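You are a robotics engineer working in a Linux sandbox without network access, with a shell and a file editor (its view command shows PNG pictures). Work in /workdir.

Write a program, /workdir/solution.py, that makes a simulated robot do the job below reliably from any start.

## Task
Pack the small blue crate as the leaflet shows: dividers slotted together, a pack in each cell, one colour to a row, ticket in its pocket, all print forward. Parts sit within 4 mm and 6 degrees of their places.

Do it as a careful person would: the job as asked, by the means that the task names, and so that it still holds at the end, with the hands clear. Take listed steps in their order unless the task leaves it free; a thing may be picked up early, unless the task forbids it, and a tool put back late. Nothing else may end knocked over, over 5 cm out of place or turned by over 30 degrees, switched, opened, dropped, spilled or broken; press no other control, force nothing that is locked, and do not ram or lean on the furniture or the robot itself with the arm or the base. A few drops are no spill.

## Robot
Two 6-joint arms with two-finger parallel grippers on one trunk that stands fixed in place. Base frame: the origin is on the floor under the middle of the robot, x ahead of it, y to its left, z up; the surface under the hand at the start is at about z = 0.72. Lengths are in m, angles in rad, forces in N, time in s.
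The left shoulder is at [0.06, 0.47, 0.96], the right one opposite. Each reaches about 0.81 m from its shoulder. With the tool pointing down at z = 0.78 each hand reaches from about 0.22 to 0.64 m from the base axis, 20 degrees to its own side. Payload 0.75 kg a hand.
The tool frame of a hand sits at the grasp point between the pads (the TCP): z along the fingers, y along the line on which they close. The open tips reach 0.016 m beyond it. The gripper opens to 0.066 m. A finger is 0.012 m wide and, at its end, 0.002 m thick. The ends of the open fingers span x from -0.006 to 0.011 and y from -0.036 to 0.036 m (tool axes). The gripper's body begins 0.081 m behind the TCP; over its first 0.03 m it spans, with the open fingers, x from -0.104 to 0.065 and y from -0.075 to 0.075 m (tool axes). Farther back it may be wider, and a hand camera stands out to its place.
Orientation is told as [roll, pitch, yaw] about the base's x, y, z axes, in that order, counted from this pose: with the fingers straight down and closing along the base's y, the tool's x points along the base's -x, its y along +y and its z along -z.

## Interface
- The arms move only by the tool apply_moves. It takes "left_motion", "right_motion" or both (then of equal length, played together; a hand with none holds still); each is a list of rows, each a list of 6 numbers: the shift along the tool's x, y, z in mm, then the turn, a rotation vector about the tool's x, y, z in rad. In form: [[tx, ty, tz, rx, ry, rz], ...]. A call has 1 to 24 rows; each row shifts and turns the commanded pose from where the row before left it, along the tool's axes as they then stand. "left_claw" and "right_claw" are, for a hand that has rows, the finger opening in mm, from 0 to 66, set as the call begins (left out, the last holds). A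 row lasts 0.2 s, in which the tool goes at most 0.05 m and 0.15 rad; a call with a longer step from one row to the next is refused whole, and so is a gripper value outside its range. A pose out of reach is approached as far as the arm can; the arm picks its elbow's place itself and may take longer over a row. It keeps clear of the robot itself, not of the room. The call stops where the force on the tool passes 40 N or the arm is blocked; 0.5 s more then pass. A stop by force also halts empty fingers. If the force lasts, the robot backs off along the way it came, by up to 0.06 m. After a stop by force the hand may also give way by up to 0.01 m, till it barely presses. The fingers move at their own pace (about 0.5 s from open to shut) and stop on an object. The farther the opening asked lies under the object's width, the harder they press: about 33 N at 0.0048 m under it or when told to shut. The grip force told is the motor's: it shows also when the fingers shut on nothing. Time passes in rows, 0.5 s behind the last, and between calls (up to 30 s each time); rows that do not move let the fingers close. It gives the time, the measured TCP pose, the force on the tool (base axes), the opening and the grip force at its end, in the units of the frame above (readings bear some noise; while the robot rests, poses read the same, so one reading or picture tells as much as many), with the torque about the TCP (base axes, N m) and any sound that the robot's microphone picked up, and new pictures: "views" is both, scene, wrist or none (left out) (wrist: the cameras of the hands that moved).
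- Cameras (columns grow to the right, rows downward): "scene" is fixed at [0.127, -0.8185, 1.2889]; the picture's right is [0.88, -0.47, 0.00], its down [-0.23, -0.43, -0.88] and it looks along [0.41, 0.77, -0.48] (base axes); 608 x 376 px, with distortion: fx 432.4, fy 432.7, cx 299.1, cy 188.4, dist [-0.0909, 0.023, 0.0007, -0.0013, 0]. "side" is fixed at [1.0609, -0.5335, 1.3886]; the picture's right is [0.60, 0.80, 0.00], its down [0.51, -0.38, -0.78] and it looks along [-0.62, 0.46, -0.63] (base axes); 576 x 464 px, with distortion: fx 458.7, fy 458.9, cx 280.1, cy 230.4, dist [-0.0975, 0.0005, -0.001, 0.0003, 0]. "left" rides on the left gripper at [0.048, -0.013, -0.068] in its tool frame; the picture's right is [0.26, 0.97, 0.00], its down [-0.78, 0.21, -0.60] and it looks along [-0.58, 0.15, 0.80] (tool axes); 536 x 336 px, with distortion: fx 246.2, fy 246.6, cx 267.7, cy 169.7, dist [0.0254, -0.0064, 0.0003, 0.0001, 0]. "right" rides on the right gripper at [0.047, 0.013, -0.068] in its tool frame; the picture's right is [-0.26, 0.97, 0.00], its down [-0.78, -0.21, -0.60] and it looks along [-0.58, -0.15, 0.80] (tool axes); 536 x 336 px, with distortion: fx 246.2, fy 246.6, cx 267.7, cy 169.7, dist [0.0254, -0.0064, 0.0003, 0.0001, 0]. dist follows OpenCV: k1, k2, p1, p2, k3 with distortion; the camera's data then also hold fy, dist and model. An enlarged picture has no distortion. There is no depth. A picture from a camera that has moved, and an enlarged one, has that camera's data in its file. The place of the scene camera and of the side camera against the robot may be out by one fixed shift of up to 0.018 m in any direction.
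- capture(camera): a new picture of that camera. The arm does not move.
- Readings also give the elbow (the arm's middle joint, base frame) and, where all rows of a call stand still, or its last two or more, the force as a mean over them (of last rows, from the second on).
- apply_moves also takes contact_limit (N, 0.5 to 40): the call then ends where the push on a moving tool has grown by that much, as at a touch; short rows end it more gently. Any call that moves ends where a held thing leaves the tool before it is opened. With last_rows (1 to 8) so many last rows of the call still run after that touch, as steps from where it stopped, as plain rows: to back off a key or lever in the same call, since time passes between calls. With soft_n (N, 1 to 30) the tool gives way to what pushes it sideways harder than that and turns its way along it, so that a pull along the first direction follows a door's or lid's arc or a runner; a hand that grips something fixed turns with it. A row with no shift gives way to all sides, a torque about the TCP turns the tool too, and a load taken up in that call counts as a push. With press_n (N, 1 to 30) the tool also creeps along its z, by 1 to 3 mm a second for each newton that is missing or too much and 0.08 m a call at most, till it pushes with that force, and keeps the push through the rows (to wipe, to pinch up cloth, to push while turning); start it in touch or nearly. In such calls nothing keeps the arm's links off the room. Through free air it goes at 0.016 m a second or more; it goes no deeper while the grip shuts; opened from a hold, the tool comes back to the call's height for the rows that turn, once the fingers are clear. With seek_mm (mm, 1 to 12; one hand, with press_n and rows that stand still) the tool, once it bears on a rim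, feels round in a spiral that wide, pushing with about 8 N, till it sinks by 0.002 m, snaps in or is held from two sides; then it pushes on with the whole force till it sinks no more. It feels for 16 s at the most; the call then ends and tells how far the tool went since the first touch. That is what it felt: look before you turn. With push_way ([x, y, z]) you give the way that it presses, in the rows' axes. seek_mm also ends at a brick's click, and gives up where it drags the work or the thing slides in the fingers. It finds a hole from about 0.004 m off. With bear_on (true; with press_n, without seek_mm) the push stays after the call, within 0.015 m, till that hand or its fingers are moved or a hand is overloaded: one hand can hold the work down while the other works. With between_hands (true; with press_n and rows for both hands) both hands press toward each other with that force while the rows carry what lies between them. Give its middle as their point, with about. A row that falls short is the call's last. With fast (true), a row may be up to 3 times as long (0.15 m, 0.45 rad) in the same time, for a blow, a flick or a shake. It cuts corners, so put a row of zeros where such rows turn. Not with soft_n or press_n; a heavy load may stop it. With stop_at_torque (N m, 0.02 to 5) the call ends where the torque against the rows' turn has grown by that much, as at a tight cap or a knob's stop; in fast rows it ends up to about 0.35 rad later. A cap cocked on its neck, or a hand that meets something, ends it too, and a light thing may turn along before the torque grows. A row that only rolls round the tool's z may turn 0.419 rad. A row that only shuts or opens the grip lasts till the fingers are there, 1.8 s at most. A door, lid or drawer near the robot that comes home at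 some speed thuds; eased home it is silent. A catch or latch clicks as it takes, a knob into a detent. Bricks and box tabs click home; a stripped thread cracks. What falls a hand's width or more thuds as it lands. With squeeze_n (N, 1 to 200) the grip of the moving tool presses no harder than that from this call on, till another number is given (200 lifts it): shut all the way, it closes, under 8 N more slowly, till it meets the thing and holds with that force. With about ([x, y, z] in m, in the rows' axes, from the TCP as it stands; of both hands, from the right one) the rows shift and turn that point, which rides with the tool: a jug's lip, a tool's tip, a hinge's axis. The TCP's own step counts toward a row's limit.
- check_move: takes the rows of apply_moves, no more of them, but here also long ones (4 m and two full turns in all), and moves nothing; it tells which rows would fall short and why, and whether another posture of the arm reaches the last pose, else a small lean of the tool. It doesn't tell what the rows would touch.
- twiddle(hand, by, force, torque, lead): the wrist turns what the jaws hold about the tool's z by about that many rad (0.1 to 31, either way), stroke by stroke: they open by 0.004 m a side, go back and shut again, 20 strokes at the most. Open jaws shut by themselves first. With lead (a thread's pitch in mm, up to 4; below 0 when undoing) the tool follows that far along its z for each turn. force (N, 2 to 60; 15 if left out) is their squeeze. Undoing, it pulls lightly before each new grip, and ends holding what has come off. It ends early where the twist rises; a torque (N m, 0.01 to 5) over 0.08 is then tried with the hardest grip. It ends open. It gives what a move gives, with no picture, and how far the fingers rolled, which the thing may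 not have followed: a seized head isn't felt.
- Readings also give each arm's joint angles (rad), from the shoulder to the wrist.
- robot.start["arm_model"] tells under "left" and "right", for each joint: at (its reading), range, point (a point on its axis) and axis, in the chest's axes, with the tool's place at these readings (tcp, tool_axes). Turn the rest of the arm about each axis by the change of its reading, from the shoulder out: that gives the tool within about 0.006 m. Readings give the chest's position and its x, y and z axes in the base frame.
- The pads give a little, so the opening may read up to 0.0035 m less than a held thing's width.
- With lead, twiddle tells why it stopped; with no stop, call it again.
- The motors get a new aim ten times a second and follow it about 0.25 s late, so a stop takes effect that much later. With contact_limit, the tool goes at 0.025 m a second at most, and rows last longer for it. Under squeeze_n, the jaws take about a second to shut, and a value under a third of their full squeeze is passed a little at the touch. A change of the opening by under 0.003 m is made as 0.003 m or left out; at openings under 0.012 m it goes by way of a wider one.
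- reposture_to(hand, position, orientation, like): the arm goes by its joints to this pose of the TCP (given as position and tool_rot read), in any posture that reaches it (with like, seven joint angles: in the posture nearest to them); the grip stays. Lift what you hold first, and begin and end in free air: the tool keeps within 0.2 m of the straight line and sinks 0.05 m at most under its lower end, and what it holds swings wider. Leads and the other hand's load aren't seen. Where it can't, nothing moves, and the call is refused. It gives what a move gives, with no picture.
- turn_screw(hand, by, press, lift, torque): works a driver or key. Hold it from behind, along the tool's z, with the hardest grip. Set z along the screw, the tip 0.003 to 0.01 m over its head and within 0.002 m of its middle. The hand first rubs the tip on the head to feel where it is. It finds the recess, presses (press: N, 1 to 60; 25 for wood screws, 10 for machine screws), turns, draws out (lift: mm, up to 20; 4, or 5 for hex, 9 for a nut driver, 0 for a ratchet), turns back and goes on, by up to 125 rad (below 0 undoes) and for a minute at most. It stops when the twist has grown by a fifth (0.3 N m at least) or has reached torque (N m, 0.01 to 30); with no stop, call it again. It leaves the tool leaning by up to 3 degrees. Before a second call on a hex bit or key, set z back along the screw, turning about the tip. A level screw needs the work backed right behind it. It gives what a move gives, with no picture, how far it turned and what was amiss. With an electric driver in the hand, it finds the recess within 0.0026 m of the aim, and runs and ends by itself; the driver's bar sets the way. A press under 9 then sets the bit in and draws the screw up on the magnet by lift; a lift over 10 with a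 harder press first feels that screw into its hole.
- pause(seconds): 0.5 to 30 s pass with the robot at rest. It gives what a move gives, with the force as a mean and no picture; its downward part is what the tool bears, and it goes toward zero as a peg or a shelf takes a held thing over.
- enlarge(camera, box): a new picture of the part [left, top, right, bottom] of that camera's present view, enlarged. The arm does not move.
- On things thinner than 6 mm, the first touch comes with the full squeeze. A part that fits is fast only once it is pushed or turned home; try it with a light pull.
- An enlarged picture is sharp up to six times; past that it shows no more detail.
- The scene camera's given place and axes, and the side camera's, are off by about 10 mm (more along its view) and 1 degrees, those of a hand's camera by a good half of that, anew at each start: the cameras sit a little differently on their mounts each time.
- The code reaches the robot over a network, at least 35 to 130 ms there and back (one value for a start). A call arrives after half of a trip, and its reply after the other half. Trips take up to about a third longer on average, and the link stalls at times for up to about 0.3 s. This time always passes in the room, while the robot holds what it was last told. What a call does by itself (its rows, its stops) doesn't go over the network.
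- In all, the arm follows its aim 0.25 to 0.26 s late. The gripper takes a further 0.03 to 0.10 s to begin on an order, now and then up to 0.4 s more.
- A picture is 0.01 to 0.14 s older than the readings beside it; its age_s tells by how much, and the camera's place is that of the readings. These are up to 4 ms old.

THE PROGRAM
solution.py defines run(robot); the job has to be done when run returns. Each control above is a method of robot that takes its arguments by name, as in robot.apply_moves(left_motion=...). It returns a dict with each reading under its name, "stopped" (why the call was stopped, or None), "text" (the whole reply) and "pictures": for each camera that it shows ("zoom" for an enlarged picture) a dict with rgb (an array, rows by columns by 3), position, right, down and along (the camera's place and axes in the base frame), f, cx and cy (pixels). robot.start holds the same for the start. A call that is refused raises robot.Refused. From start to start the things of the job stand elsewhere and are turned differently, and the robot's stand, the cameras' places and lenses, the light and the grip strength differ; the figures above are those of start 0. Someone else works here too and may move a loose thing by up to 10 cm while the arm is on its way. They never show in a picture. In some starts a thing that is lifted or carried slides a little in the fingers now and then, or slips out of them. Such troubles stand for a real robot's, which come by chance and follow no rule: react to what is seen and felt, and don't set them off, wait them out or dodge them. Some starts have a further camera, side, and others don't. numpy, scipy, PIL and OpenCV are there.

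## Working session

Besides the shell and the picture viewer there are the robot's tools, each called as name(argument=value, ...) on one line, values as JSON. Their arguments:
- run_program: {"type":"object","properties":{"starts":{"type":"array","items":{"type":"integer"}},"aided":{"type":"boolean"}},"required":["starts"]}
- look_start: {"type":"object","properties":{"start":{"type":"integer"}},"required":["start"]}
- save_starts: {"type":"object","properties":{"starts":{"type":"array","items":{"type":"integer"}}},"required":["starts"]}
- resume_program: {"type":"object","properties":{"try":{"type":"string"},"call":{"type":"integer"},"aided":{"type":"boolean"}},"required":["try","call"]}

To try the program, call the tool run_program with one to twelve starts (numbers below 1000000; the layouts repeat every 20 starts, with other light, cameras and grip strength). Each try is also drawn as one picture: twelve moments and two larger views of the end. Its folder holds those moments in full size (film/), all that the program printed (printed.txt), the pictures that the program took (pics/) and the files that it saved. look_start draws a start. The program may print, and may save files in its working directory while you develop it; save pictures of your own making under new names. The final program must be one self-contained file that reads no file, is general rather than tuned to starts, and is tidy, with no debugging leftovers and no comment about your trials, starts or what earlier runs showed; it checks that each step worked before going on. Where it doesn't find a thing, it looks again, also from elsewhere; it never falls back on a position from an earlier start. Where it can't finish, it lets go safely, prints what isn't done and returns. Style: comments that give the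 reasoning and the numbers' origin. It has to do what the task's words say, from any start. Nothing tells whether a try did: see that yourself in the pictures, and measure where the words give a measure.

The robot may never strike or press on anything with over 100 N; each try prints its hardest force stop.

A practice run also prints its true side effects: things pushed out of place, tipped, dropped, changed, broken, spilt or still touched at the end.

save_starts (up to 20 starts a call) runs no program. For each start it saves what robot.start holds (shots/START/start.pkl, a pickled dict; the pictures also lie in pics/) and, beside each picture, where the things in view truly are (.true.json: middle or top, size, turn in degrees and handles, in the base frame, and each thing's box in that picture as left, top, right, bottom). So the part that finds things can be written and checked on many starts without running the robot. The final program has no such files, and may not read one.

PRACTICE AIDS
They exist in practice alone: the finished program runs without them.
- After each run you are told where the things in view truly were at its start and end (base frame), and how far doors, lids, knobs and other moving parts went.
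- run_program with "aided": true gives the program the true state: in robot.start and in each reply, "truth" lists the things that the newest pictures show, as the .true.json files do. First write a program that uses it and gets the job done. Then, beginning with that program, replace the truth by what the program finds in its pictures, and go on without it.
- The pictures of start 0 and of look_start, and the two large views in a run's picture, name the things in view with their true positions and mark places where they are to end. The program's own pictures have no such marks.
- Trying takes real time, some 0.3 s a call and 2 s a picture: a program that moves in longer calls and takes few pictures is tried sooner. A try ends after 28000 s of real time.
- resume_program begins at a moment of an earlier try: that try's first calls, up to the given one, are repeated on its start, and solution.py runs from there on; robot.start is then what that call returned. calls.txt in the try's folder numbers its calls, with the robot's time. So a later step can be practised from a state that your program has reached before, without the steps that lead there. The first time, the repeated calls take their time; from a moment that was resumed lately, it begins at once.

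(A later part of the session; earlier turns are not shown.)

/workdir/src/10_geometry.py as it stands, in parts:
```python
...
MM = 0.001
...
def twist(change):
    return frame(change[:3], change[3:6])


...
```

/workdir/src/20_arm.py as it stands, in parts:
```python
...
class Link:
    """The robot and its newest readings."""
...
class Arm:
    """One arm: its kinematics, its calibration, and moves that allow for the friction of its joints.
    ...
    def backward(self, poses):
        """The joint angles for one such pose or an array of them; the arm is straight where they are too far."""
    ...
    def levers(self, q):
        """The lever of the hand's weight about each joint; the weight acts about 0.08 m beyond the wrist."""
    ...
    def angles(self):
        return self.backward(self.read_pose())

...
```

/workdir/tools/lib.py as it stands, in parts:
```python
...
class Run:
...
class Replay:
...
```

```bash
cd /workdir; head -75 runs/012_start5/printed.txt | cut -c1-150; echo; head -62 runs/012_start12/printed.txt | cut -c1-150
```

```text
[71] scene 0.7040252565114443 892 8.4 -21.6 4.1 -0.4 -0.1 -1.3
[72] side 0.8279867256637168 1497 -13.8 -2.7 14.7 -0.0 0.1 -0.3
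[72] crate 465.9 -192.1 720.0 0.0 0.0 4.8 14
[72] long divider right from 503.3 -399.8 726.2 -0.4 0.2 172.3 to 0.0 25.5 5.0 0.0 0.0 0.0 grip 0.0 0.0 58.0 180.0 -0.0 0.0
[87]    stage 0 2.5 0.3 -0.8 0.2 -0.5 -0.4 | [2.5 1.2 1.9] | grip -1.6 -0.4 0.6 -0.3 -0.4 -0.2 [2.9, 1.8, -0.5]
[92]    stage 0 0.8 -0.6 -0.5 -0.2 -0.1 0.1 | [0.8 0.9 0.7] | grip -1.5 -0.3 0.6 -0.1 -0.3 -0.3 [5.4, 3.5, 0.7]
[97]    stage 1 0.2 -0.6 1.2 -0.3 -0.0 0.2 | [0.2 1.1 1.2] | grip -1.6 -0.2 0.6 0.1 -0.2 -0.2 [1.0, -0.2, -0.4]
[102]    stage 2 -1.4 0.2 -0.1 -0.1 0.2 0.3 | [1.4 1.2 0.5] | grip -1.2 -0.1 0.9 0.4 -0.0 0.1 [3.5, 3.6, -0.1]
[107]    stage 2 -0.3 -0.2 -1.5 0.0 -0.2 0.1 | [0.6 0.4 2.1] | grip -1.2 0.0 0.9 0.3 0.1 0.0 [4.7, 4.0, -1.1]
[112]    stage 3 -0.6 -0.5 2.1 0.2 -0.4 -0.1 | [1.1 1.  3.2] | grip -1.3 -0.0 1.0 0.1 -0.4 -0.3 [-3.0, -1.9, -0.6]
[117]    stage 3 -1.1 -0.5 1.7 0.2 -0.0 -0.1 | [1.1 1.  1.7] | grip -1.3 -0.1 1.3 -0.0 -0.3 -0.2 [-2.4, -2.7, -0.7]
[124]    rests -0.9 0.1 1.1 0.3 -0.0 -0.1
[124] long divider right from 508.8 -360.0 726.0 -0.5 0.6 172.3 to 0.0 -25.5 5.0 0.0 0.0 0.0 grip 0.0 0.0 58.0 0.0 180.0 0.0
[138]    stage 0 -3.1 2.0 5.7 0.4 -0.4 -0.5 | [3.6 3.2 6.7] | grip -2.5 -0.1 4.3 0.1 0.1 -0.3 [-0.2, 0.1, -0.3]
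[143]    stage 0 -2.5 -0.3 -1.2 -0.5 0.1 -0.1 | [2.5 0.4 1.3] | grip -2.4 -0.2 4.0 -0.3 0.2 -0.2 [-4.2, -2.2, -1.1]
[148]    stage 0 -1.1 -0.1 -1.2 -0.5 0.2 0.1 | [1.1 0.7 1.7] | grip -2.5 0.1 3.9 -0.9 0.2 -0.3 [0.1, 0.5, -0.7]
[153]    stage 1 0.9 0.4 0.7 0.8 -0.2 -0.2 | [0.9 1.1 1.2] | grip -2.6 -0.2 4.3 0.0 0.4 -0.2 [2.6, 0.9, -1.6]
[158]    stage 2 0.6 -0.4 2.1 -0.0 -0.0 -0.1 | [0.6 0.6 2.1] | grip -2.8 -0.2 4.1 0.1 0.1 -0.4 [-2.2, -1.0, -0.6]
[163]    stage 3 0.8 0.7 2.0 0.1 -0.3 0.0 | [0.8 0.8 2.7] | grip -2.4 -0.3 4.5 0.1 0.2 -0.2 [-0.3, -0.9, -1.1]
[168]    stage 3 1.1 0.8 1.9 0.2 -0.4 -0.0 | [1.1 0.8 2.8] | grip -2.3 -0.2 4.6 0.1 0.3 -0.1 [0.0, -0.1, -1.4]
[173]    stage 3 1.2 0.7 1.9 0.2 -0.3 -0.0 | [1.2 0.8 2.6] | grip -2.3 -0.2 4.5 0.2 0.2 -0.1 [-3.8, -1.6, -0.8]
[178]    stage 3 1.2 0.4 1.7 0.2 -0.2 -0.2 | [1.2 0.9 2.2] | grip -2.3 -0.1 4.6 0.2 0.2 -0.3 [-2.7, -2.3, -0.3]
[185]    rests 0.8 0.9 1.0 0.5 -0.1 -0.3
[185] short divider right from 497.7 -439.5 731.6 -0.2 -0.2 172.4 to 46.0 0.0 5.0 0.0 0.0 90.0 grip 0.0 0.0 62.0 180.0 -0.0 0.0
[198]    stage 0 -0.3 -1.4 0.6 -0.2 -0.4 -0.5 | [0.7 2.1 1. ] | grip 1.7 -0.3 -0.7 -0.1 -0.3 -0.3 [6.7, 4.1, -0.9]
[203]    stage 0 -1.8 1.7 -0.1 0.2 0.5 -0.2 | [1.8 1.9 0.8] | grip 1.2 -0.7 0.5 -0.1 -0.1 -0.3 [-4.3, -3.2, -2.7]
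[208]    stage 0 1.0 0.2 -0.6 -0.1 -0.3 0.1 | [1.  0.4 1. ] | grip 1.8 -0.4 0.0 -0.1 -0.3 -0.4 [6.2, 3.7, 1.1]
[213]    stage 1 0.1 -0.6 1.7 -0.2 0.1 -0.1 | [0.3 0.7 1.9] | grip 1.0 -0.3 0.4 -0.2 -0.2 -0.3 [-1.5, -1.5, -0.9]
[218]    stage 2 -1.2 -0.5 0.4 -0.3 0.5 -0.4 | [1.3 1.  1.1] | grip 0.9 -0.7 -0.7 -0.2 0.6 -0.4 [5.7, 4.0, 2.5]
[223]    stage 2 -1.6 -0.4 -0.2 -0.4 1.2 -0.1 | [1.6 0.5 1.7] | grip 0.7 -0.6 -1.0 -0.1 1.6 -0.4 [1.5, 0.0, 1.5]
[228]    stage 2 -0.7 -0.6 1.4 -0.3 -0.4 -0.3 | [1.2 1.  1.9] | grip 1.5 -0.6 -1.3 -0.1 1.7 -0.4 [5.1, 4.0, 1.6]
[235]    rests -1.6 -0.4 1.0 -0.4 -0.1 -0.2
[235] short divider right from 492.3 -479.2 727.7 -0.2 -1.0 172.3 to -46.0 0.0 5.0 0.0 0.0 90.0 grip 0.0 0.0 62.0 180.0 -0.0 0.0
[248]    stage 0 -0.4 -1.8 3.9 -0.3 0.2 -0.5 | [0.4 2.5 4.1] | grip 0.9 -0.3 2.6 -0.2 0.1 -0.4 [-0.6, -0.3, -1.6]
[253]    stage 0 0.4 -0.4 0.7 -0.3 0.1 0.2 | [0.5 0.7 0.8] | grip 1.1 -0.3 2.5 -0.1 0.1 -0.4 [0.6, 0.7, -1.5]
[258]    stage 1 0.7 0.7 0.9 -0.0 -1.1 -0.1 | [0.7 0.8 2.4] | grip 0.9 -0.2 2.4 -0.1 -1.1 -0.4 [2.1, 0.2, -0.5]
[263]    stage 2 -0.9 0.4 0.5 -0.2 0.8 0.1 | [0.9 0.9 1.6] | grip 0.4 -0.3 1.9 0.2 -0.2 -0.2 [-2.5, -2.6, -1.1]
[270]    rests -1.1 0.0 0.9 -0.5 0.2 0.1
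[270] green pack left from 428.7 189.0 726.3 -0.0 -0.2 -81.2 to -144.6 217.0 0.0 0.0 0.0 115.1 grip 0.0 0.0 128.0 180.0 -0.0 0.0
[285]    stage 0 -1.9 -0.1 1.1 0.0 0.2 -0.9 | [1.9 0.8 1.2] | grip 0.8 1.1 -1.2 0.3 0.1 -0.2 [-1.3, 1.5, -1.9]
[287]    stage 1 -2.5 -0.6 1.9 -0.1 0.8 0.4 | [2.5 0.9 2.5] | grip 0.6 1.0 -1.9 0.3 0.6 0.1 [1.9, -2.3, 0.3]
[289]    stage 1 2.1 -0.1 -1.0 0.1 -0.1 -0.0 | [2.1 0.3 1.1] | grip 0.6 0.9 -2.8 0.2 0.5 0.2 [-3.6, 6.7, -2.6]
[291]    stage 1 2.0 -2.1 -2.9 -0.3 -0.3 0.2 | [2.  2.3 3.1] | grip 0.8 0.8 -3.5 0.1 0.5 0.1 [-2.8, 5.1, -2.8]
[293]    stage 1 0.8 -1.5 -2.3 -0.4 0.0 0.0 | [0.8 1.5 2.3] | grip 0.9 0.7 -3.8 0.2 0.6 0.0 [0.8, -0.4, -1.2]
[295]    stage 2 2.9 -0.1 -1.2 -0.0 -0.6 -0.2 | [2.9 0.2 1.7] | grip 1.1 0.5 -4.0 0.1 0.3 0.0 [-1.7, 4.6, -1.8]
[297]    stage 2 1.6 -0.3 -1.9 -0.0 -0.5 0.2 | [1.6 0.4 2.3] | grip 1.3 0.4 -4.2 0.1 -0.1 0.0 [4.0, -8.1, 1.8]
[301]    rests 2.5 -0.6 -1.0 -0.1 -0.4 0.4
[301] green pack right from 303.2 14.5 719.0 0.4 -0.4 120.4 to 92.0 51.0 5.0 0.0 0.0 0.0 grip -2.1 0.0 127.8 0.0 168.0 0.0
[319]    stage 0 -1.0 0.7 5.6 0.2 -0.1 0.2 | [1.3 0.9 5.7] | grip 0.3 -0.6 2.6 0.3 -0.6 -0.1 [-5.4, -4.6, -1.2]
[324]    stage 0 0.1 1.3 3.9 0.5 -0.0 0.0 | [0.1 1.3 3.9] | grip 0.7 -0.1 2.8 0.6 -0.6 -0.1 [-8.2, -5.9, -2.6]
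[329]    stage 0 0.7 -0.9 1.4 -0.3 -0.1 0.0 | [0.7 0.9 1.5] | grip 0.8 -0.6 2.4 0.5 -0.6 -0.1 [-7.6, -5.6, -3.5]
[334]    stage 1 -1.4 0.4 -4.5 -0.0 0.0 0.0 | [1.4 0.5 4.5] | grip 0.6 -0.2 1.9 0.3 -0.5 0.0 [6.2, 6.1, 1.2]
[339]    stage 0 -3.6 0.7 -7.0 0.1 0.4 -0.1 | [3.6 0.8 7.3] | grip 0.4 -0.6 2.5 0.3 -0.3 -0.4 [-2.2, -2.3, -1.7]
[344]    stage 0 -0.9 -0.8 -2.0 -0.1 0.4 0.4 | [0.9 1.1 2.3] | grip 0.7 -0.5 2.6 0.4 -0.6 0.0 [-0.7, -1.2, -0.6]
[349]    stage 1 1.3 0.3 1.8 0.0 -0.3 0.1 | [1.3 0.3 2. ] | grip 0.6 -0.2 2.7 0.4 -0.5 -0.1 [0.7, 1.5, 0.4]
[354]    stage 2 0.3 0.7 2.5 0.0 0.5 0.4 | [1.5 1.  2.8] | grip 0.3 -1.4 2.3 0.2 -1.2 0.5 [1.3, -0.4, 1.1]
[359]    stage 2 2.4 1.1 2.5 0.2 -0.3 -0.5 | [2.4 1.5 2.7] | grip -0.0 -1.8 2.0 -0.0 -1.2 0.1 [6.9, 5.5, 5.2]
[364]    stage 2 4.0 -0.8 1.2 -0.0 -1.0 -0.4 | [4.  1.1 2. ] | grip 0.2 -0.0 0.8 -0.4 -0.6 -0.0 [7.7, 5.2, 5.3]
[369]    stage 2 -2.3 1.5 3.5 0.3 1.1 0.4 | [2.3 1.8 4.3] | grip 0.5 -1.8 2.1 -0.3 -1.7 0.2 [-6.8, -5.1, -2.1]
[374]    stage 1 2.6 -0.6 -2.8 0.5 -0.7 -0.3 | [2.6 2.1 3.3] | grip 0.7 -0.2 2.7 0.4 -0.7 -0.1 [6.3, 3.7, 0.1]
[379]    stage 1 1.1 0.6 0.7 0.2 -0.1 -0.0 | [1.1 0.6 0.7] | grip 0.6 -0.2 1.8 0.3 -0.7 -0.1 [3.9, 4.1, 0.9]
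[384]    stage 2 -2.0 0.6 2.8 -0.6 0.7 -0.5 | [2.  2.4 3.3] | grip 0.2 -1.8 1.8 -0.4 -1.3 -0.1 [-6.9, -5.2, -1.3]
[389]    stage 2 1.2 1.2 1.5 0.3 -0.7 0.9 | [1.2 1.9 2. ] | grip -0.7 -1.2 1.0 -0.3 -0.9 0.6 [-3.3, -3.2, -0.4]
[396]    rests 1.2 4.0 1.6 1.1 -0.3 0.0
[396] green pack left from 333.2 268.5 725.6 -0.1 -0.1 -82.3 to -145.8 205.0 0.0 0.0 0.0 -84.8 grip 0.0 0.0 128.0 0.0 180.0 0.0
[408]    stage 0 -0.4 0.6 -2.5 -0.1 -0.3 -0.3 | [1.1 1.  2.7] | grip -1.0 1.0 -1.4 0.3 0.3 -0.1 [1.1, -0.7, -0.1]
[410]    stage 0 -1.7 2.2 -0.7 0.1 0.4 0.1 | [1.7 2.2 1. ] | grip -0.4 1.0 -2.0 0.2 0.0 -0.1 [-3.1, 7.9, -3.1]
[412]    stage 0 0.1 1.5 -2.5 0.1 -0.1 0.1 | [0.2 1.5 2.5] | grip -1.5 0.8 -2.6 0.3 0.1 -0.1 [4.0, -6.7, 2.3]
[414]    stage 0 0.5 -0.2 0.9 -0.1 0.2 -0.0 | [0.9 0.2 1. ] | grip -0.9 0.8 -3.0 0.2 -0.2 -0.1 [-3.1, 6.2, -3.7]
[416]    stage 1 2.7 -0.0 2.6 0.1 -0.1 -0.1 | [2.7 0.3 2.7] | grip -0.6 0.8 -3.4 0.2 -0.4 -0.0 [2.4, -3.9, 0.1]
[418]    stage 1 0.3 -0.6 -0.9 -0.0 0.1 0.0 | [0.6 0.6 1. ] | grip -1.1 0.6 -3.9 0.2 -0.4 -0.0 [4.0, -8.2, 0.7]
[420]    stage 2 1.9 -0.1 2.6 0.0 0.1 -0.2 | [2.  0.4 2.6] | grip -0.5 0.6 -4.2 0.1 -0.6 -0.0 [-1.0, 1.4, -1.1]
[422]    stage 2 0.6 -0.7 1.1 0.1 -0.2 -0.0 | [0.6 0.8 1.3] | grip -0.9 0.5 -4.5 0.1 -0.6 -0.0 [3.9, -6.4, 0.0]
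[426]    rests 0.4 -0.3 0.9 0.3 -0.2 0.4
[426] green pack right from 303.8 -0.4 720.9 0.1 -0.4 -79.6 to 0.0 51.0 5.0 0.0 0.0 0.0 grip 0.0 0.0 128.0 0.0 180.0 0.0

[95] scene 0.7780373831775701 1332 -9.8 11.1 14.0 0.2 0.3 0.5
[96] side 0.74573055028463 1179 4.1 -2.3 9.8 0.3 -0.3 -0.0
[96] crate 347.3 -32.8 720.0 0.0 0.0 -174.6 14
[96] long divider right from 366.8 -313.7 723.8 -0.4 0.6 9.0 to -0.0 -25.5 5.0 0.0 0.0 0.0 grip 0.0 0.0 58.0 0.0 180.0 0.0
[111]    stage 0 -1.3 -1.6 0.9 0.1 0.6 0.5 | [1.3 3.  2.3] | grip -0.8 0.4 -1.6 0.3 -0.2 0.5 [0.0, 0.6, -1.0]
[116]    stage 0 -0.1 -2.2 0.5 -0.1 0.4 -0.3 | [0.4 2.8 1.4] | grip -0.8 0.6 -1.6 0.2 -0.3 0.5 [0.4, 0.0, -0.1]
[121]    stage 0 0.2 -1.5 0.2 -0.0 0.2 0.2 | [0.5 2.  0.8] | grip -0.8 0.6 -1.6 0.3 -0.2 0.5 [3.2, 5.5, 0.7]
[126]    stage 0 -0.4 -0.5 0.5 -0.1 0.0 -0.0 | [0.4 0.6 0.6] | grip -0.9 0.6 -1.5 0.3 -0.3 0.5 [-0.2, 1.3, 0.5]
[131]    stage 1 -0.1 1.2 -2.2 -0.0 -0.2 0.1 | [0.4 1.4 2.7] | grip -1.0 0.7 -1.4 -0.1 -0.3 0.6 [-1.7, -1.8, -2.1]
[136]    stage 1 -1.0 0.2 1.4 0.0 -0.1 -0.4 | [1.1 1.1 1.5] | grip -0.8 0.5 -1.5 -0.0 -0.2 0.4 [-0.2, 2.3, 1.4]
[141]    stage 2 0.8 1.0 -2.2 0.1 0.1 -0.0 | [0.9 1.1 2.3] | grip -0.7 0.3 -1.4 0.2 -0.2 0.4 [0.5, 2.5, -2.0]
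[146]    stage 3 0.1 -0.2 1.4 -0.4 0.0 0.1 | [0.2 0.5 1.5] | grip -1.1 0.2 -1.3 -0.1 -0.2 0.3 [-3.1, -6.4, -0.5]
[153]    rests -0.3 -0.1 1.2 -0.2 0.0 0.2
[153] long divider right from 361.9 -275.5 727.0 1.0 0.1 9.0 to 0.0 25.5 5.0 0.0 0.0 0.0 grip 0.0 0.0 58.0 0.0 180.0 0.0
[168]    stage 0 0.8 -0.1 3.7 0.1 0.7 0.6 | [1.6 1.6 5.3] | grip 2.3 0.6 2.1 0.3 -0.3 0.5 [-2.8, -2.2, -1.6]
[173]    stage 0 0.3 0.2 -0.4 -0.1 0.2 0.2 | [0.6 0.7 0.8] | grip 2.3 0.5 2.1 0.2 -0.5 0.5 [-1.0, -1.2, -0.2]
[178]    stage 1 0.7 -0.0 -0.3 -0.1 -0.1 -0.1 | [0.7 0.3 0.5] | grip 2.4 0.4 2.1 0.0 -0.4 0.4 [-2.3, -3.5, -1.1]
[183]    stage 2 -0.3 -0.5 -0.3 -0.4 0.2 0.1 | [0.3 0.6 0.9] | grip 2.1 0.4 1.9 -0.4 -0.4 0.5 [2.4, 3.3, 0.0]
[188]    stage 3 0.3 -0.0 1.2 0.4 0.0 -0.1 | [0.3 0.7 1.3] | grip 1.9 0.7 2.2 -0.1 -0.4 0.5 [0.9, 1.1, 0.6]
[195]    rests 0.3 0.1 1.1 0.1 0.1 -0.1
[195] short divider right from 380.0 -392.3 732.0 1.1 -0.0 9.0 to -46.0 0.0 5.0 0.0 0.0 90.0 grip 2.1 0.0 61.8 0.0 -168.0 0.0
[209]    stage 0 1.2 2.1 -6.0 0.8 0.8 0.4 | [2.2 2.5 7.1] | grip 3.8 0.7 -6.6 0.3 -1.1 0.7 [3.2, 4.3, 0.3]
[214]    stage 0 3.1 0.1 -0.6 0.1 -0.1 -0.2 | [3.1 0.4 0.8] | grip 4.6 0.6 -5.9 0.4 -1.2 0.7 [-2.3, -1.5, -0.3]
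[219]    stage 0 1.3 0.2 -1.2 -0.2 -0.3 -0.0 | [1.3 0.5 1.6] | grip 4.9 0.4 -5.9 0.4 -1.1 0.6 [1.7, 2.1, -0.3]
[224]    stage 0 -0.8 2.3 1.9 0.4 0.3 0.1 | [0.8 2.3 2.2] | grip 4.5 0.5 -5.9 0.3 -1.1 0.7 [3.7, 3.2, 0.1]
[229]    stage 0 -0.5 0.2 -0.7 0.2 0.1 0.1 | [0.5 0.2 0.8] | grip 4.3 0.4 -5.7 0.4 -1.2 0.7 [2.5, 2.8, 1.0]
[234]    stage 1 -0.3 -0.6 1.2 0.4 0.1 0.1 | [0.3 1.2 1.4] | grip 4.7 0.4 -5.7 0.6 -1.1 0.7 [2.7, 2.5, 0.0]
[239]    stage 1 -0.4 -0.6 1.3 0.5 0.1 0.1 | [0.4 1.3 1.5] | grip 4.5 0.4 -5.5 0.7 -1.1 0.7 [-4.4, -5.0, -1.2]
[244]    stage 1 -0.9 -0.5 1.7 0.2 -0.1 0.2 | [1.  1.  1.8] | grip 4.5 0.4 -5.2 0.7 -1.0 0.6 [-2.3, -5.1, -1.1]
[249]    stage 2 -1.1 -0.7 1.1 0.1 0.0 0.1 | [1.1 0.9 1.1] | grip 4.8 0.4 -5.8 0.5 -1.0 0.6 [6.5, 6.3, 0.1]
[256]    rests -2.1 -0.9 1.2 0.1 0.2 0.0
[256] short divider right from 373.6 -353.0 724.4 -0.3 0.0 9.0 to 46.0 0.0 5.0 0.0 0.0 90.0 grip 0.0 0.0 62.0 0.0 180.0 0.0
[269]    stage 0 -0.2 0.8 3.4 0.7 -0.3 0.4 | [0.5 1.3 3.8] | grip 1.2 0.2 3.7 0.4 0.2 0.6 [2.3, 5.0, -1.2]
[274]    stage 0 0.2 2.1 0.7 0.2 0.0 -0.0 | [0.3 2.1 0.7] | grip 1.7 0.2 3.8 0.3 0.2 0.6 [2.5, 2.3, 0.1]
[279]    stage 0 1.4 1.3 0.9 0.2 -0.1 -0.1 | [1.4 1.4 1. ] | grip 3.0 0.3 3.7 0.3 0.4 0.6 [-1.4, -0.6, 0.3]
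[284]    stage 0 0.6 0.1 -0.4 0.1 -0.2 0.0 | [0.6 0.1 0.6] | grip 3.0 0.4 3.7 0.3 0.4 0.6 [0.0, -0.8, -1.5]
[289]    stage 1 -0.6 0.7 1.7 -0.0 0.3 0.0 | [0.6 0.8 2. ] | grip 3.2 0.2 3.8 0.1 0.4 0.6 [3.0, 3.5, 0.3]
[294]    stage 2 -0.1 -0.2 2.5 0.4 1.2 -0.3 | [1.4 1.  4.1] | grip 3.5 -0.2 4.3 0.1 -0.7 0.3 [2.6, 5.4, -0.4]
[299]    stage 1 -0.4 0.3 0.4 0.3 -1.2 -0.2 | [1.8 0.5 1.9] | grip 3.0 0.1 3.8 0.4 0.4 0.6 [-2.8, -5.8, -1.3]
[304]    stage 1 1.1 -0.5 -1.4 -0.1 -0.4 -0.0 | [1.1 0.5 1.9] | grip 3.1 0.2 3.9 0.4 0.4 0.6 [3.3, 5.5, -0.9]
[309]    stage 2 -0.2 -0.1 2.6 -0.1 0.9 -0.2 | [0.9 0.4 3.9] | grip 3.1 -0.1 4.3 0.2 -0.4 0.4 [1.5, 3.6, -0.2]
[314]    stage 2 0.6 -0.8 1.8 -0.1 -0.8 -0.0 | [0.6 0.8 2.9] | grip 2.7 0.3 3.6 0.1 0.5 0.8 [1.4, 0.3, -1.2]
[319]    stage 2 -0.1 -0.3 1.7 0.1 1.0 -0.3 | [1.1 0.9 3. ] | grip 2.9 -0.2 4.7 0.1 -0.4 0.5 [4.2, 9.5, 1.3]
[324]    stage 2 -0.4 -0.2 4.1 0.0 0.8 -0.4 | [0.5 0.9 5.1] | grip 3.4 -0.4 5.2 0.1 -1.1 0.2 [-0.9, -1.8, 0.8]
[329]    stage 1 -0.2 -0.5 -1.0 0.1 -1.5 -0.0 | [2.1 0.8 3. ] | grip 3.0 0.1 4.1 0.4 0.2 0.5 [-2.3, -4.7, -1.3]
[334]    stage 1 -0.1 0.0 1.4 0.1 0.0 -0.0 | [0.1 0.1 1.4] | grip 3.3 0.1 3.5 0.4 0.4 0.6 [2.4, 4.8, -0.5]
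[339]    stage 2 -0.4 -0.7 2.1 -0.6 0.1 0.1 | [0.4 0.8 2.1] | grip 2.5 0.1 3.5 -0.2 0.5 0.8 [2.6, 4.1, -0.4]
[346]    rests 1.0 -0.3 1.0 -0.2 0.1 -0.1
[346] green pack left from 335.5 298.0 727.0 -0.3 -0.2 -76.3 to 121.2 -153.6 0.0 0.0 0.0 93.6 grip 0.0 0.0 128.0 0.0 180.0 0.0
[359]    stage 0 -0.3 -0.8 3.2 0.2 -0.1 -0.0 | [0.6 1.2 3.3] | grip 0.1 -0.7 1.3 -0.2 -0.4 -0.1 [2.1, -3.5, 0.7]
[361]    stage 0 0.4 -0.8 1.1 0.2 -0.0 -0.0 | [0.4 1.3 1.1] | grip 0.1 -0.6 1.7 -0.2 -0.6 -0.1 [1.0, -3.6, 0.1]
[363]    stage 1 -1.4 -1.1 0.8 0.0 0.2 -0.0 | [1.4 1.3 0.9] | grip 0.1 -0.5 2.2 -0.2 -0.7 -0.1 [-0.6, -1.7, 0.5]
[365]    stage 2 -0.2 0.2 4.9 0.0 -0.1 -0.3 | [0.5 0.4 5. ] | grip -0.8 -0.5 2.6 -0.3 -1.0 -0.2 [0.0, -2.2, 7.3]
[367]    stage 1 -5.5 0.4 -3.8 0.1 0.6 -0.1 | [5.5 0.5 4.3] | grip -0.8 -0.4 2.9 -0.1 -1.1 -0.1 [-0.7, 2.2, -2.4]
[369]    stage 0 -5.5 2.1 -2.5 0.2 0.4 -0.1 | [5.5 2.2 2.8] | grip -0.8 -0.4 3.2 -0.0 -1.1 0.0 [-0.1, -0.8, -1.1]
[371]    stage 0 -1.8 2.1 -0.2 0.2 0.0 -0.2 | [1.8 2.2 0.3] | grip -0.8 -0.3 3.4 -0.0 -1.1 -0.1 [1.2, -2.8, 0.4]
[373]    stage 0 -0.8 0.9 1.7 0.0 -0.0 0.1 | [0.9 1.  1.8] | grip -0.8 -0.3 3.6 0.0 -1.2 -0.1 [-1.2, 3.3, -1.3]
[375]    stage 1 0.4 0.2 -0.0 -0.1 0.2 -0.1 | [0.9 0.4 0.2] | grip -0.8 -0.2 3.7 -0.0 -1.3 -0.1 [1.3, -1.9, -1.2]
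[377]    stage 2 2.0 0.8 6.2 0.1 -0.3 0.1 | [2.  0.9 6.4] | grip -0.8 -0.3 4.0 -0.0 -1.3 -0.1 [-0.4, 2.6, 11.5]
[379]    stage 1 -0.8 -0.5 -2.7 -0.1 0.3 -0.3 | [0.8 0.7 2.9] | grip -0.7 -0.2 4.1 -0.0 -1.5 -0.1 [0.8, -1.4, -1.4]
[381]    stage 1 -0.5 -1.3 -1.7 -0.2 0.4 0.2 | [0.5 1.4 2. ] | grip -0.7 -0.2 4.2 -0.1 -1.6 -0.0 [0.6, -1.0, -0.3]
[383]    stage 2 3.6 0.6 7.0 0.2 -0.6 0.2 | [3.6 0.7 7.5] | grip -0.7 -0.3 4.5 -0.0 -1.6 -0.0 [-0.6, 0.7, 13.8]
```

```bash
cd /workdir && cat > tools/w1.py <<'E'
from lib import *
def moves(R):
    L=Link(Replay(R)); arms={h:Arm(L,h) for h in('right','left')}; out=[]
    for n,name,k,r in R.calls:
        if name!='apply_moves':
            L.readings.update(r); continue
        h='left' if 'left_motion' in k else 'right'; A=arms[h]; q0=A.angles(); C=[A.backward(A.command)]; t0=L.readings['time_s']
        for row in k[h+'_motion']:
            A.command=A.command@twist(np.r_[np.array(row[:3])*MM,row[3:]]); C.append(A.backward(A.command))
        L.readings.update(r); out.append((n,h,A,q0,np.array(C),A.angles(),r['time_s']-t0))
    return out
if __name__=='__main__':
    R=Run(sys.argv[1]); a,b=map(int,sys.argv[2:4]); last={}
    for n,h,A,q0,C,q1,dt in moves(R):
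        if a<=n<=b and len(C)>2: print(n,h[0],len(C)-1,'%.1f'%dt,'lev %.2f'%A.levers(q1)[1],'moved',((q1-q0)*1000).round().astype(int),'push',((C[-2]-q1)*1000).round().astype(int),'rest',((C[-1]-q1)*1000).round().astype(int),'creep',((q0-last.get(h,q0))*1000).round().astype(int))
        last[h]=q1
E
python tools/w1.py 012_start12 105 275; python tools/w1.py 012_start12 355 390
```

```text
105 r 24 5.4 lev 0.53 moved [  526   598  -893    -8   293 -2306] push [-13 -27  65   1 -37  99] rest [ 1 13 -4  2 -8 -5] creep [0 0 0 0 0 0]
106 r 7 2.0 lev 0.55 moved [  28   99 -193   -1   89 -211] push [  0   4  28   3 -25  -4] rest [  0 -22  31   2 -29  -2] creep [0 0 0 0 0 0]
107 r 11 2.8 lev 0.54 moved [   2   17  186    5 -211   -6] push [ -1  14  18   3 -25  -3] rest [ -2  -8  18   0 -23   1] creep [0 0 0 0 0 0]
112 r 6 3.2 lev 0.54 moved [ 0  0  1  6  1 13] push [ -4 -37  24   5 -27  -3] rest [ -4 -14  24   2 -25  -7] creep [0 0 0 0 0 0]
117 r 6 3.4 lev 0.54 moved [-1 -2  4  1 -2 -9] push [ -5 -36  22   7 -18  -5] rest [ -5 -12  21   3 -21  -2] creep [0 0 0 0 0 0]
122 r 6 3.2 lev 0.54 moved [-4  0  0  4  2  1] push [ -4 -37  25   4 -24  -3] rest [ -3 -13  24   0 -24  -3] creep [0 0 0 0 0 0]
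127 r 14 4.7 lev 0.54 moved [ -2  30  40   0 -61  -4] push [ -1   7  24   0 -29  -1] rest [ -1 -17  22   0 -26   2] creep [0 0 0 0 0 0]
132 r 6 3.2 lev 0.55 moved [  1   0 -13  -4  10   7] push [  0 -38  28  -4 -26  -1] rest [ -1 -14  30   1 -29  -4] creep [0 0 0 0 0 0]
137 r 12 4.3 lev 0.54 moved [  1  18  46  -1 -66  -6] push [ -1  16   6  -4 -12  -2] rest [-2 -8  4  1 -9  0] creep [0 0 0 0 0 0]
142 r 20 5.8 lev 0.54 moved [  -1   60   40    4 -102   -6] push [ -4  24   5   4 -18  -1] rest [ -4   0   3   0 -15   1] creep [0 0 0 0 0 0]
147 r 4 3.5 lev 0.54 moved [-1  1 -4  1  2  1] push [ -3  -1   6  -1 -17   1] rest [ -3  -1   6  -1 -17   1] creep [0 0 0 0 0 0]
148 r 10 2.5 lev 0.54 moved [ -2 -93 -16  -3 114  -2] push [ -2 -25  -4   3 -13   1] rest [ -1  -1  -2   3 -16   1] creep [0 0 0 0 0 0]
153 r 8 3.8 lev 0.54 moved [   2  -61 -231   -8  291   -3] push [ -2 -32   7   3 -18  -6] rest [ -2 -10  12   7 -22  -3] creep [0 0 0 0 0 0]
154 r 4 1.4 lev 0.54 moved [-1  0 -6  7  2 -1] push [ -1  -9  18   0 -24  -2] rest [ -1  -9  18   0 -24  -2] creep [0 0 0 0 0 0]
155 r 24 5.4 lev 0.37 moved [-409 -610  969   25 -355 2423] push [ 26  -2  -6  -6 -19 -82] rest [  2 -19  16  -5 -26  12] creep [0 0 0 0 0 0]
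156 r 7 2.0 lev 0.36 moved [-48 -28  38   2 -13 190] push [  0 -21  19  -7 -26   9] rest [  0  -3  14 -10 -23   6] creep [0 0 0 0 0 0]
157 r 14 3.4 lev 0.36 moved [  -2  169  164   -1 -336  -11] push [  1  24   7 -11 -22   6] rest [  1   5   2 -10 -18  10] creep [0 0 0 0 0 0]
159 r 10 2.7 lev 0.36 moved [  12  139   23   -8 -163   14] push [  0  26   3  -8 -18   1] rest [  0   6  -1 -11 -15   4] creep [0 0 0 0 0 0]
160 r 4 1.6 lev 0.36 moved [ 2  1 -1  0  0  1] push [ -2   5   0 -11 -15   3] rest [ -2   5   0 -11 -15   3] creep [0 0 0 0 0 0]
161 r 19 4.3 lev 0.36 moved [  -4 -307 -193  -12  500    6] push [  2 -17   4  -8 -16   8] rest [  2   3   7  -7 -19   5] creep [0 0 0 0 0 0]
162 r 24 5.4 lev 0.49 moved [  364   428  -621   -15   209 -2459] push [ -7 -14  47  -4 -33 102] rest [  5   9   9  -4 -19  -5] creep [0 0 0 0 0 0]
163 r 7 2.0 lev 0.50 moved [  25   48  -82   -1   32 -216] push [  2   9  10  -2 -19  -4] rest [  2 -15  12  -1 -21  -1] creep [0 0 0 0 0 0]
164 r 11 2.8 lev 0.50 moved [   1   46  139    3 -199   -6] push [  2  20   5  -1 -17  -1] rest [  2  -3   4  -1 -15   3] creep [0 0 0 0 0 0]
169 r 6 3.0 lev 0.50 moved [-6 10 -3 10 -1 -2] push [  0  19   3  -1 -14   4] rest [  0  -4   3  -2 -15   4] creep [0 0 0 0 0 0]
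174 r 14 4.8 lev 0.50 moved [  0  37  22   1 -54   2] push [ -1  17   7   0 -21   1] rest [  0  -6   6  -2 -19   1] creep [0 0 0 0 0 0]
179 r 12 4.2 lev 0.50 moved [  1  27  19  -5 -49   1] push [  0  20   2  -1 -13  -3] rest [  0  -3   1   0 -12   0] creep [0 0 0 0 0 0]
184 r 21 6.3 lev 0.50 moved [  2  80  20  -5 -91   9] push [  0  22   1  -1 -19   0] rest [ -1  -1   0   0 -17  -4] creep [0 0 0 0 0 0]
189 r 4 2.8 lev 0.50 moved [ 0  0 -3  3  3 -5] push [  0  -1   3  -3 -20   1] rest [  0  -1   3  -3 -20   1] creep [0 0 0 0 0 0]
190 r 10 2.6 lev 0.50 moved [  2 -93 -27  -1 121   4] push [ -1 -25  -5  -2 -10  -1] rest [ -1  -2  -4  -2 -12  -1] creep [0 0 0 0 0 0]
195 r 8 3.5 lev 0.50 moved [   3 -127 -151   -5  267    1] push [ -1 -23  -3  -2 -15  -6] rest [ -1  -1  -1  -1 -17  -3] creep [0 0 0 0 0 0]
196 r 4 1.8 lev 0.50 moved [ 0 -2  3  2 -6 -1] push [ -1   1  -3  -3 -11  -2] rest [ -1   1  -3  -3 -11  -2] creep [0 0 0 0 0 0]
197 r 24 5.4 lev 0.36 moved [-676 -411  625    3  -26 2150] push [ 37 -14   7 -22 -19 -60] rest [  2 -17  11  -6 -11  19] creep [0 0 0 0 0 0]
198 r 7 2.0 lev 0.36 moved [-70  -2   6  35  17 165] push [  2 -16   8  -7 -16  11] rest [  2   3   5  -8 -18   7] creep [0 0 0 0 0 0]
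199 r 14 3.4 lev 0.37 moved [  -2  189  109    5 -296  -19] push [  2  26  -1 -13 -17   9] rest [  1   7  -4 -13 -15  15] creep [0 0 0 0 0 0]
201 r 10 2.7 lev 0.36 moved [   9   98   79    0 -171   -2] push [ -2  27  -2 -13 -20   4] rest [ -1   8  -4 -15 -18   7] creep [0 0 0 0 0 0]
202 r 4 1.6 lev 0.36 moved [ 1  0  0 -6  0  5] push [ -2   8  -5  -9 -18   2] rest [ -2   8  -5  -9 -18   2] creep [0 0 0 0 0 0]
203 r 19 4.4 lev 0.36 moved [  -5 -283 -190  -10  465   17] push [  3 -18   3  -9 -14   5] rest [  2   2   5  -8 -16   1] creep [0 0 0 0 0 0]
204 r 19 4.4 lev 0.53 moved [ 648  504 -778  121  -72 2279] push [  2   7  17  -2 -21   0] rest [  3 -17  17  -2 -23  -3] creep [0 0 0 0 0 0]
205 r 11 3.0 lev 0.53 moved [   3   46  148    9 -196  -31] push [  0  11  15   3 -25 -10] rest [  1 -11  17   4 -24  -8] creep [0 0 0 0 0 0]
210 r 6 3.1 lev 0.53 moved [  3   6 -29  -7  42  21] push [  2  17  -1  -1 -13  -1] rest [  3  -6  -1  -1 -15  -4] creep [0 0 0 0 0 0]
215 r 6 3.2 lev 0.54 moved [  2  12 -20   0  14   0] push [  2  11   9   0 -20  -3] rest [  3 -12  10   0 -23  -3] creep [0 0 0 0 0 0]
220 r 6 3.2 lev 0.54 moved [  0  -7   4   1 -12  -4] push [  4 -29   8   0 -16   0] rest [  4  -7   7  -1 -14   0] creep [0 0 0 0 0 0]
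225 r 6 3.3 lev 0.54 moved [ 2  1  8  0 -3  2] push [  2  14   3   1 -10   0] rest [  2  -8   3   0 -12  -3] creep [0 0 0 0 0 0]
230 r 18 5.7 lev 0.54 moved [  2  41  52   7 -92 -16] push [  0  20  -1   0 -12  -4] rest [  0  -2  -1   0 -10  -1] creep [0 0 0 0 0 0]
235 r 6 3.1 lev 0.54 moved [ 0  1  0  2  1 -1] push [ 1 22 -6  2 -4 -5] rest [ 0  0 -6  1 -6 -3] creep [0 0 0 0 0 0]
240 r 6 3.0 lev 0.54 moved [  0   6 -12   1  10  -1] push [  0  17   4   4 -12  -7] rest [ -1  -5   4   3 -14  -4] creep [0 0 0 0 0 0]
245 r 23 6.4 lev 0.54 moved [   1   78   36   11 -114  -21] push [ -1  17   5   4 -16  -9] rest [ -2  -5   5   4 -14  -6] creep [0 0 0 0 0 0]
250 r 4 2.7 lev 0.54 moved [ 1 -1  3  2  1  4] push [ -3  -4   2   2 -15 -10] rest [ -3  -4   2   2 -15 -10] creep [0 0 0 0 0 0]
251 r 10 2.6 lev 0.53 moved [  -6 -110    5  -11  101    9] push [ -7 -26   7   2 -13  -6] rest [ -7  -4   7   2 -15  -8] creep [0 0 0 0 0 0]
256 r 8 3.3 lev 0.53 moved [  -1  -76 -186   -5  241   33] push [ -3 -35  14   0 -15  -5] rest [ -2 -14  14   0 -17  -7] creep [0 0 0 0 0 0]
257 r 4 1.7 lev 0.53 moved [ 0  1 -3 -1  3  0] push [ -2 -15  16   1 -20  -7] rest [ -2 -15  16   1 -20  -7] creep [0 0 0 0 0 0]
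258 r 19 4.4 lev 0.34 moved [ -504  -637   913  -153  -139 -2113] push [ -8  -6   9  -7 -24  -7] rest [ -7  12  10  -7 -22  -6] creep [0 0 0 0 0 0]
259 r 15 3.6 lev 0.34 moved [  -6  200  170    2 -363  -11] push [ -5  26   0 -14 -17  10] rest [ -3  10   2 -13 -14   8] creep [0 0 0 0 0 0]
261 r 10 2.6 lev 0.34 moved [ -11  140   35    2 -174  -29] push [  1  30  -4 -21 -17  16] rest [  3  13  -2 -18 -15  20] creep [0 0 0 0 0 0]
262 r 4 1.6 lev 0.33 moved [ 2  1  2 -4 -1 12] push [  1  13  -4 -14 -14   8] rest [  1  13  -4 -14 -14   8] creep [0 0 0 0 0 0]
263 r 19 4.4 lev 0.34 moved [  -2 -327 -199   -6  530    1] push [  6 -10   0 -16 -12  11] rest [  5   8  -4 -11 -14  12] creep [0 0 0 0 0 0]
264 r 19 4.6 lev 0.49 moved [ 716  511 -741  -11  226 2366] push [ -1  18   1  -1 -10   0] rest [ -3  -4  -1   4 -13  -1] creep [0 0 0 0 0 0]
265 r 11 2.8 lev 0.50 moved [  -1   64  125   10 -197   -1] push [ -5  17   2   3 -16  -2] rest [ -4  -4   5   0 -13  -3] creep [0 0 0 0 0 0]
270 r 6 3.1 lev 0.50 moved [-7  6 -1  9 -5 -1] push [ -2  17   5   4 -16   0] rest [  0  -4   6   1 -14   0] creep [0 0 0 0 0 0]
275 r 6 3.1 lev 0.50 moved [ 2 -1  0  0  0  2] push [  1  -3   6   5 -14   0] rest [  0  -3   6   2 -14   0] creep [0 0 0 0 0 0]
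355 l 19 4.3 lev 0.33 moved [  -2 -216 -318    4  542   -7] push [  0 -20   5   2 -14   2] rest [  5  -5   7   2 -17  -1] creep [0 0 0 0 0 0]
356 l 11 2.8 lev 0.41 moved [-645  271 -325   11   58 -597] push [ 11 -10  19  -4 -14  15] rest [  8 -27  21  -5 -15  12] creep [0 0 0 0 0 0]
358 l 11 2.9 lev 0.40 moved [  -1   21  196    0 -233    1] push [  2  10   6  -2 -16   3] rest [  7  -5   7  -3 -15   8] creep [0 0 0 0 0 0]
360 l 6 1.9 lev 0.40 moved [-1  5  2  0 -8 -1] push [  5   8   8  -4 -14   7] rest [  9  -7   8  -4 -12  11] creep [0 0 0 0 0 0]
362 l 19 4.5 lev 0.40 moved [   2   49   73   -3 -121    3] push [  6  10   4  -5 -16   8] rest [ 10  -6   6  -5 -14  12] creep [0 0 0 0 0 0]
364 l 24 5.6 lev 0.40 moved [   3   85   68   -2 -164    8] push [  3  19   7  -3 -18   1] rest [  7   3   9  -3 -17   4] creep [0 0 0 0 0 0]
366 l 22 5.1 lev 0.40 moved [  2 -84 -49   1 144   0] push [  4 -24  -6  -3  -4   6] rest [ 4 -8 -8 -3 -6  2] creep [0 0 0 0 0 0]
368 l 9 2.5 lev 0.40 moved [  4 -56 -65   0 118   5] push [  6 -19  -7  -7  -7   5] rest [ 2 -3 -9 -7 -8  1] creep [0 0 0 0 0 0]
370 l 6 1.9 lev 0.40 moved [ -1   2 -11  -2   2   0] push [ 5 13 -7 -9 -5  3] rest [ 2 -2 -6 -8 -7  1] creep [0 0 0 0 0 0]
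372 l 6 2.0 lev 0.40 moved [ 0  0 -6 -5  5 -4] push [ 3 15 -4 -6 -9  4] rest [  1   0  -2  -5 -12   3] creep [0 0 0 0 0 0]
374 l 19 4.6 lev 0.40 moved [  -2   60   62   -1 -119    2] push [  4   9   6  -5 -16   1] rest [  2  -7   4  -5 -14   1] creep [0 0 0 0 0 0]
376 l 24 5.5 lev 0.40 moved [  -1   80   67    1 -156   -3] push [  4  24   8  -6 -24   7] rest [  2   8   5  -6 -22   5] creep [0 0 0 0 0 0]
378 l 22 5.1 lev 0.40 moved [  0 -80 -55  -1 143   5] push [  3 -25  -7  -5  -3  -1] rest [ 3 -8 -4 -5 -6 -1] creep [0 0 0 0 0 0]
380 l 6 1.9 lev 0.40 moved [ 0  0 -3 -2  4 -6] push [  2 -26   1  -3 -11   7] rest [  3 -10   1  -3 -13   6] creep [0 0 0 0 0 0]
382 l 23 5.3 lev 0.40 moved [  -1   76   64    3 -157   -1] push [  4  26   9  -5 -23   7] rest [  4   9   6  -6 -21   9] creep [0 0 0 0 0 0]
384 l 22 5.1 lev 0.40 moved [ -2 -72 -64  -7 154   5] push [  4 -31   2   0 -11   3] rest [  6 -15   4   1 -13   4] creep [0 0 0 0 0 0]
386 l 7 2.1 lev 0.40 moved [ 0  1 -1  1 -3  0] push [  4 -32   8   0 -14   3] rest [  6 -16   6  -1 -12   5] creep [0 0 0 0 0 0]
388 l 7 2.1 lev 0.40 moved [ 0 -5  5  2 -3 -1] push [  5 -28   5  -2 -13   5] rest [  7 -11   2  -3 -11   6] creep [0 0 0 0 0 0]
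```

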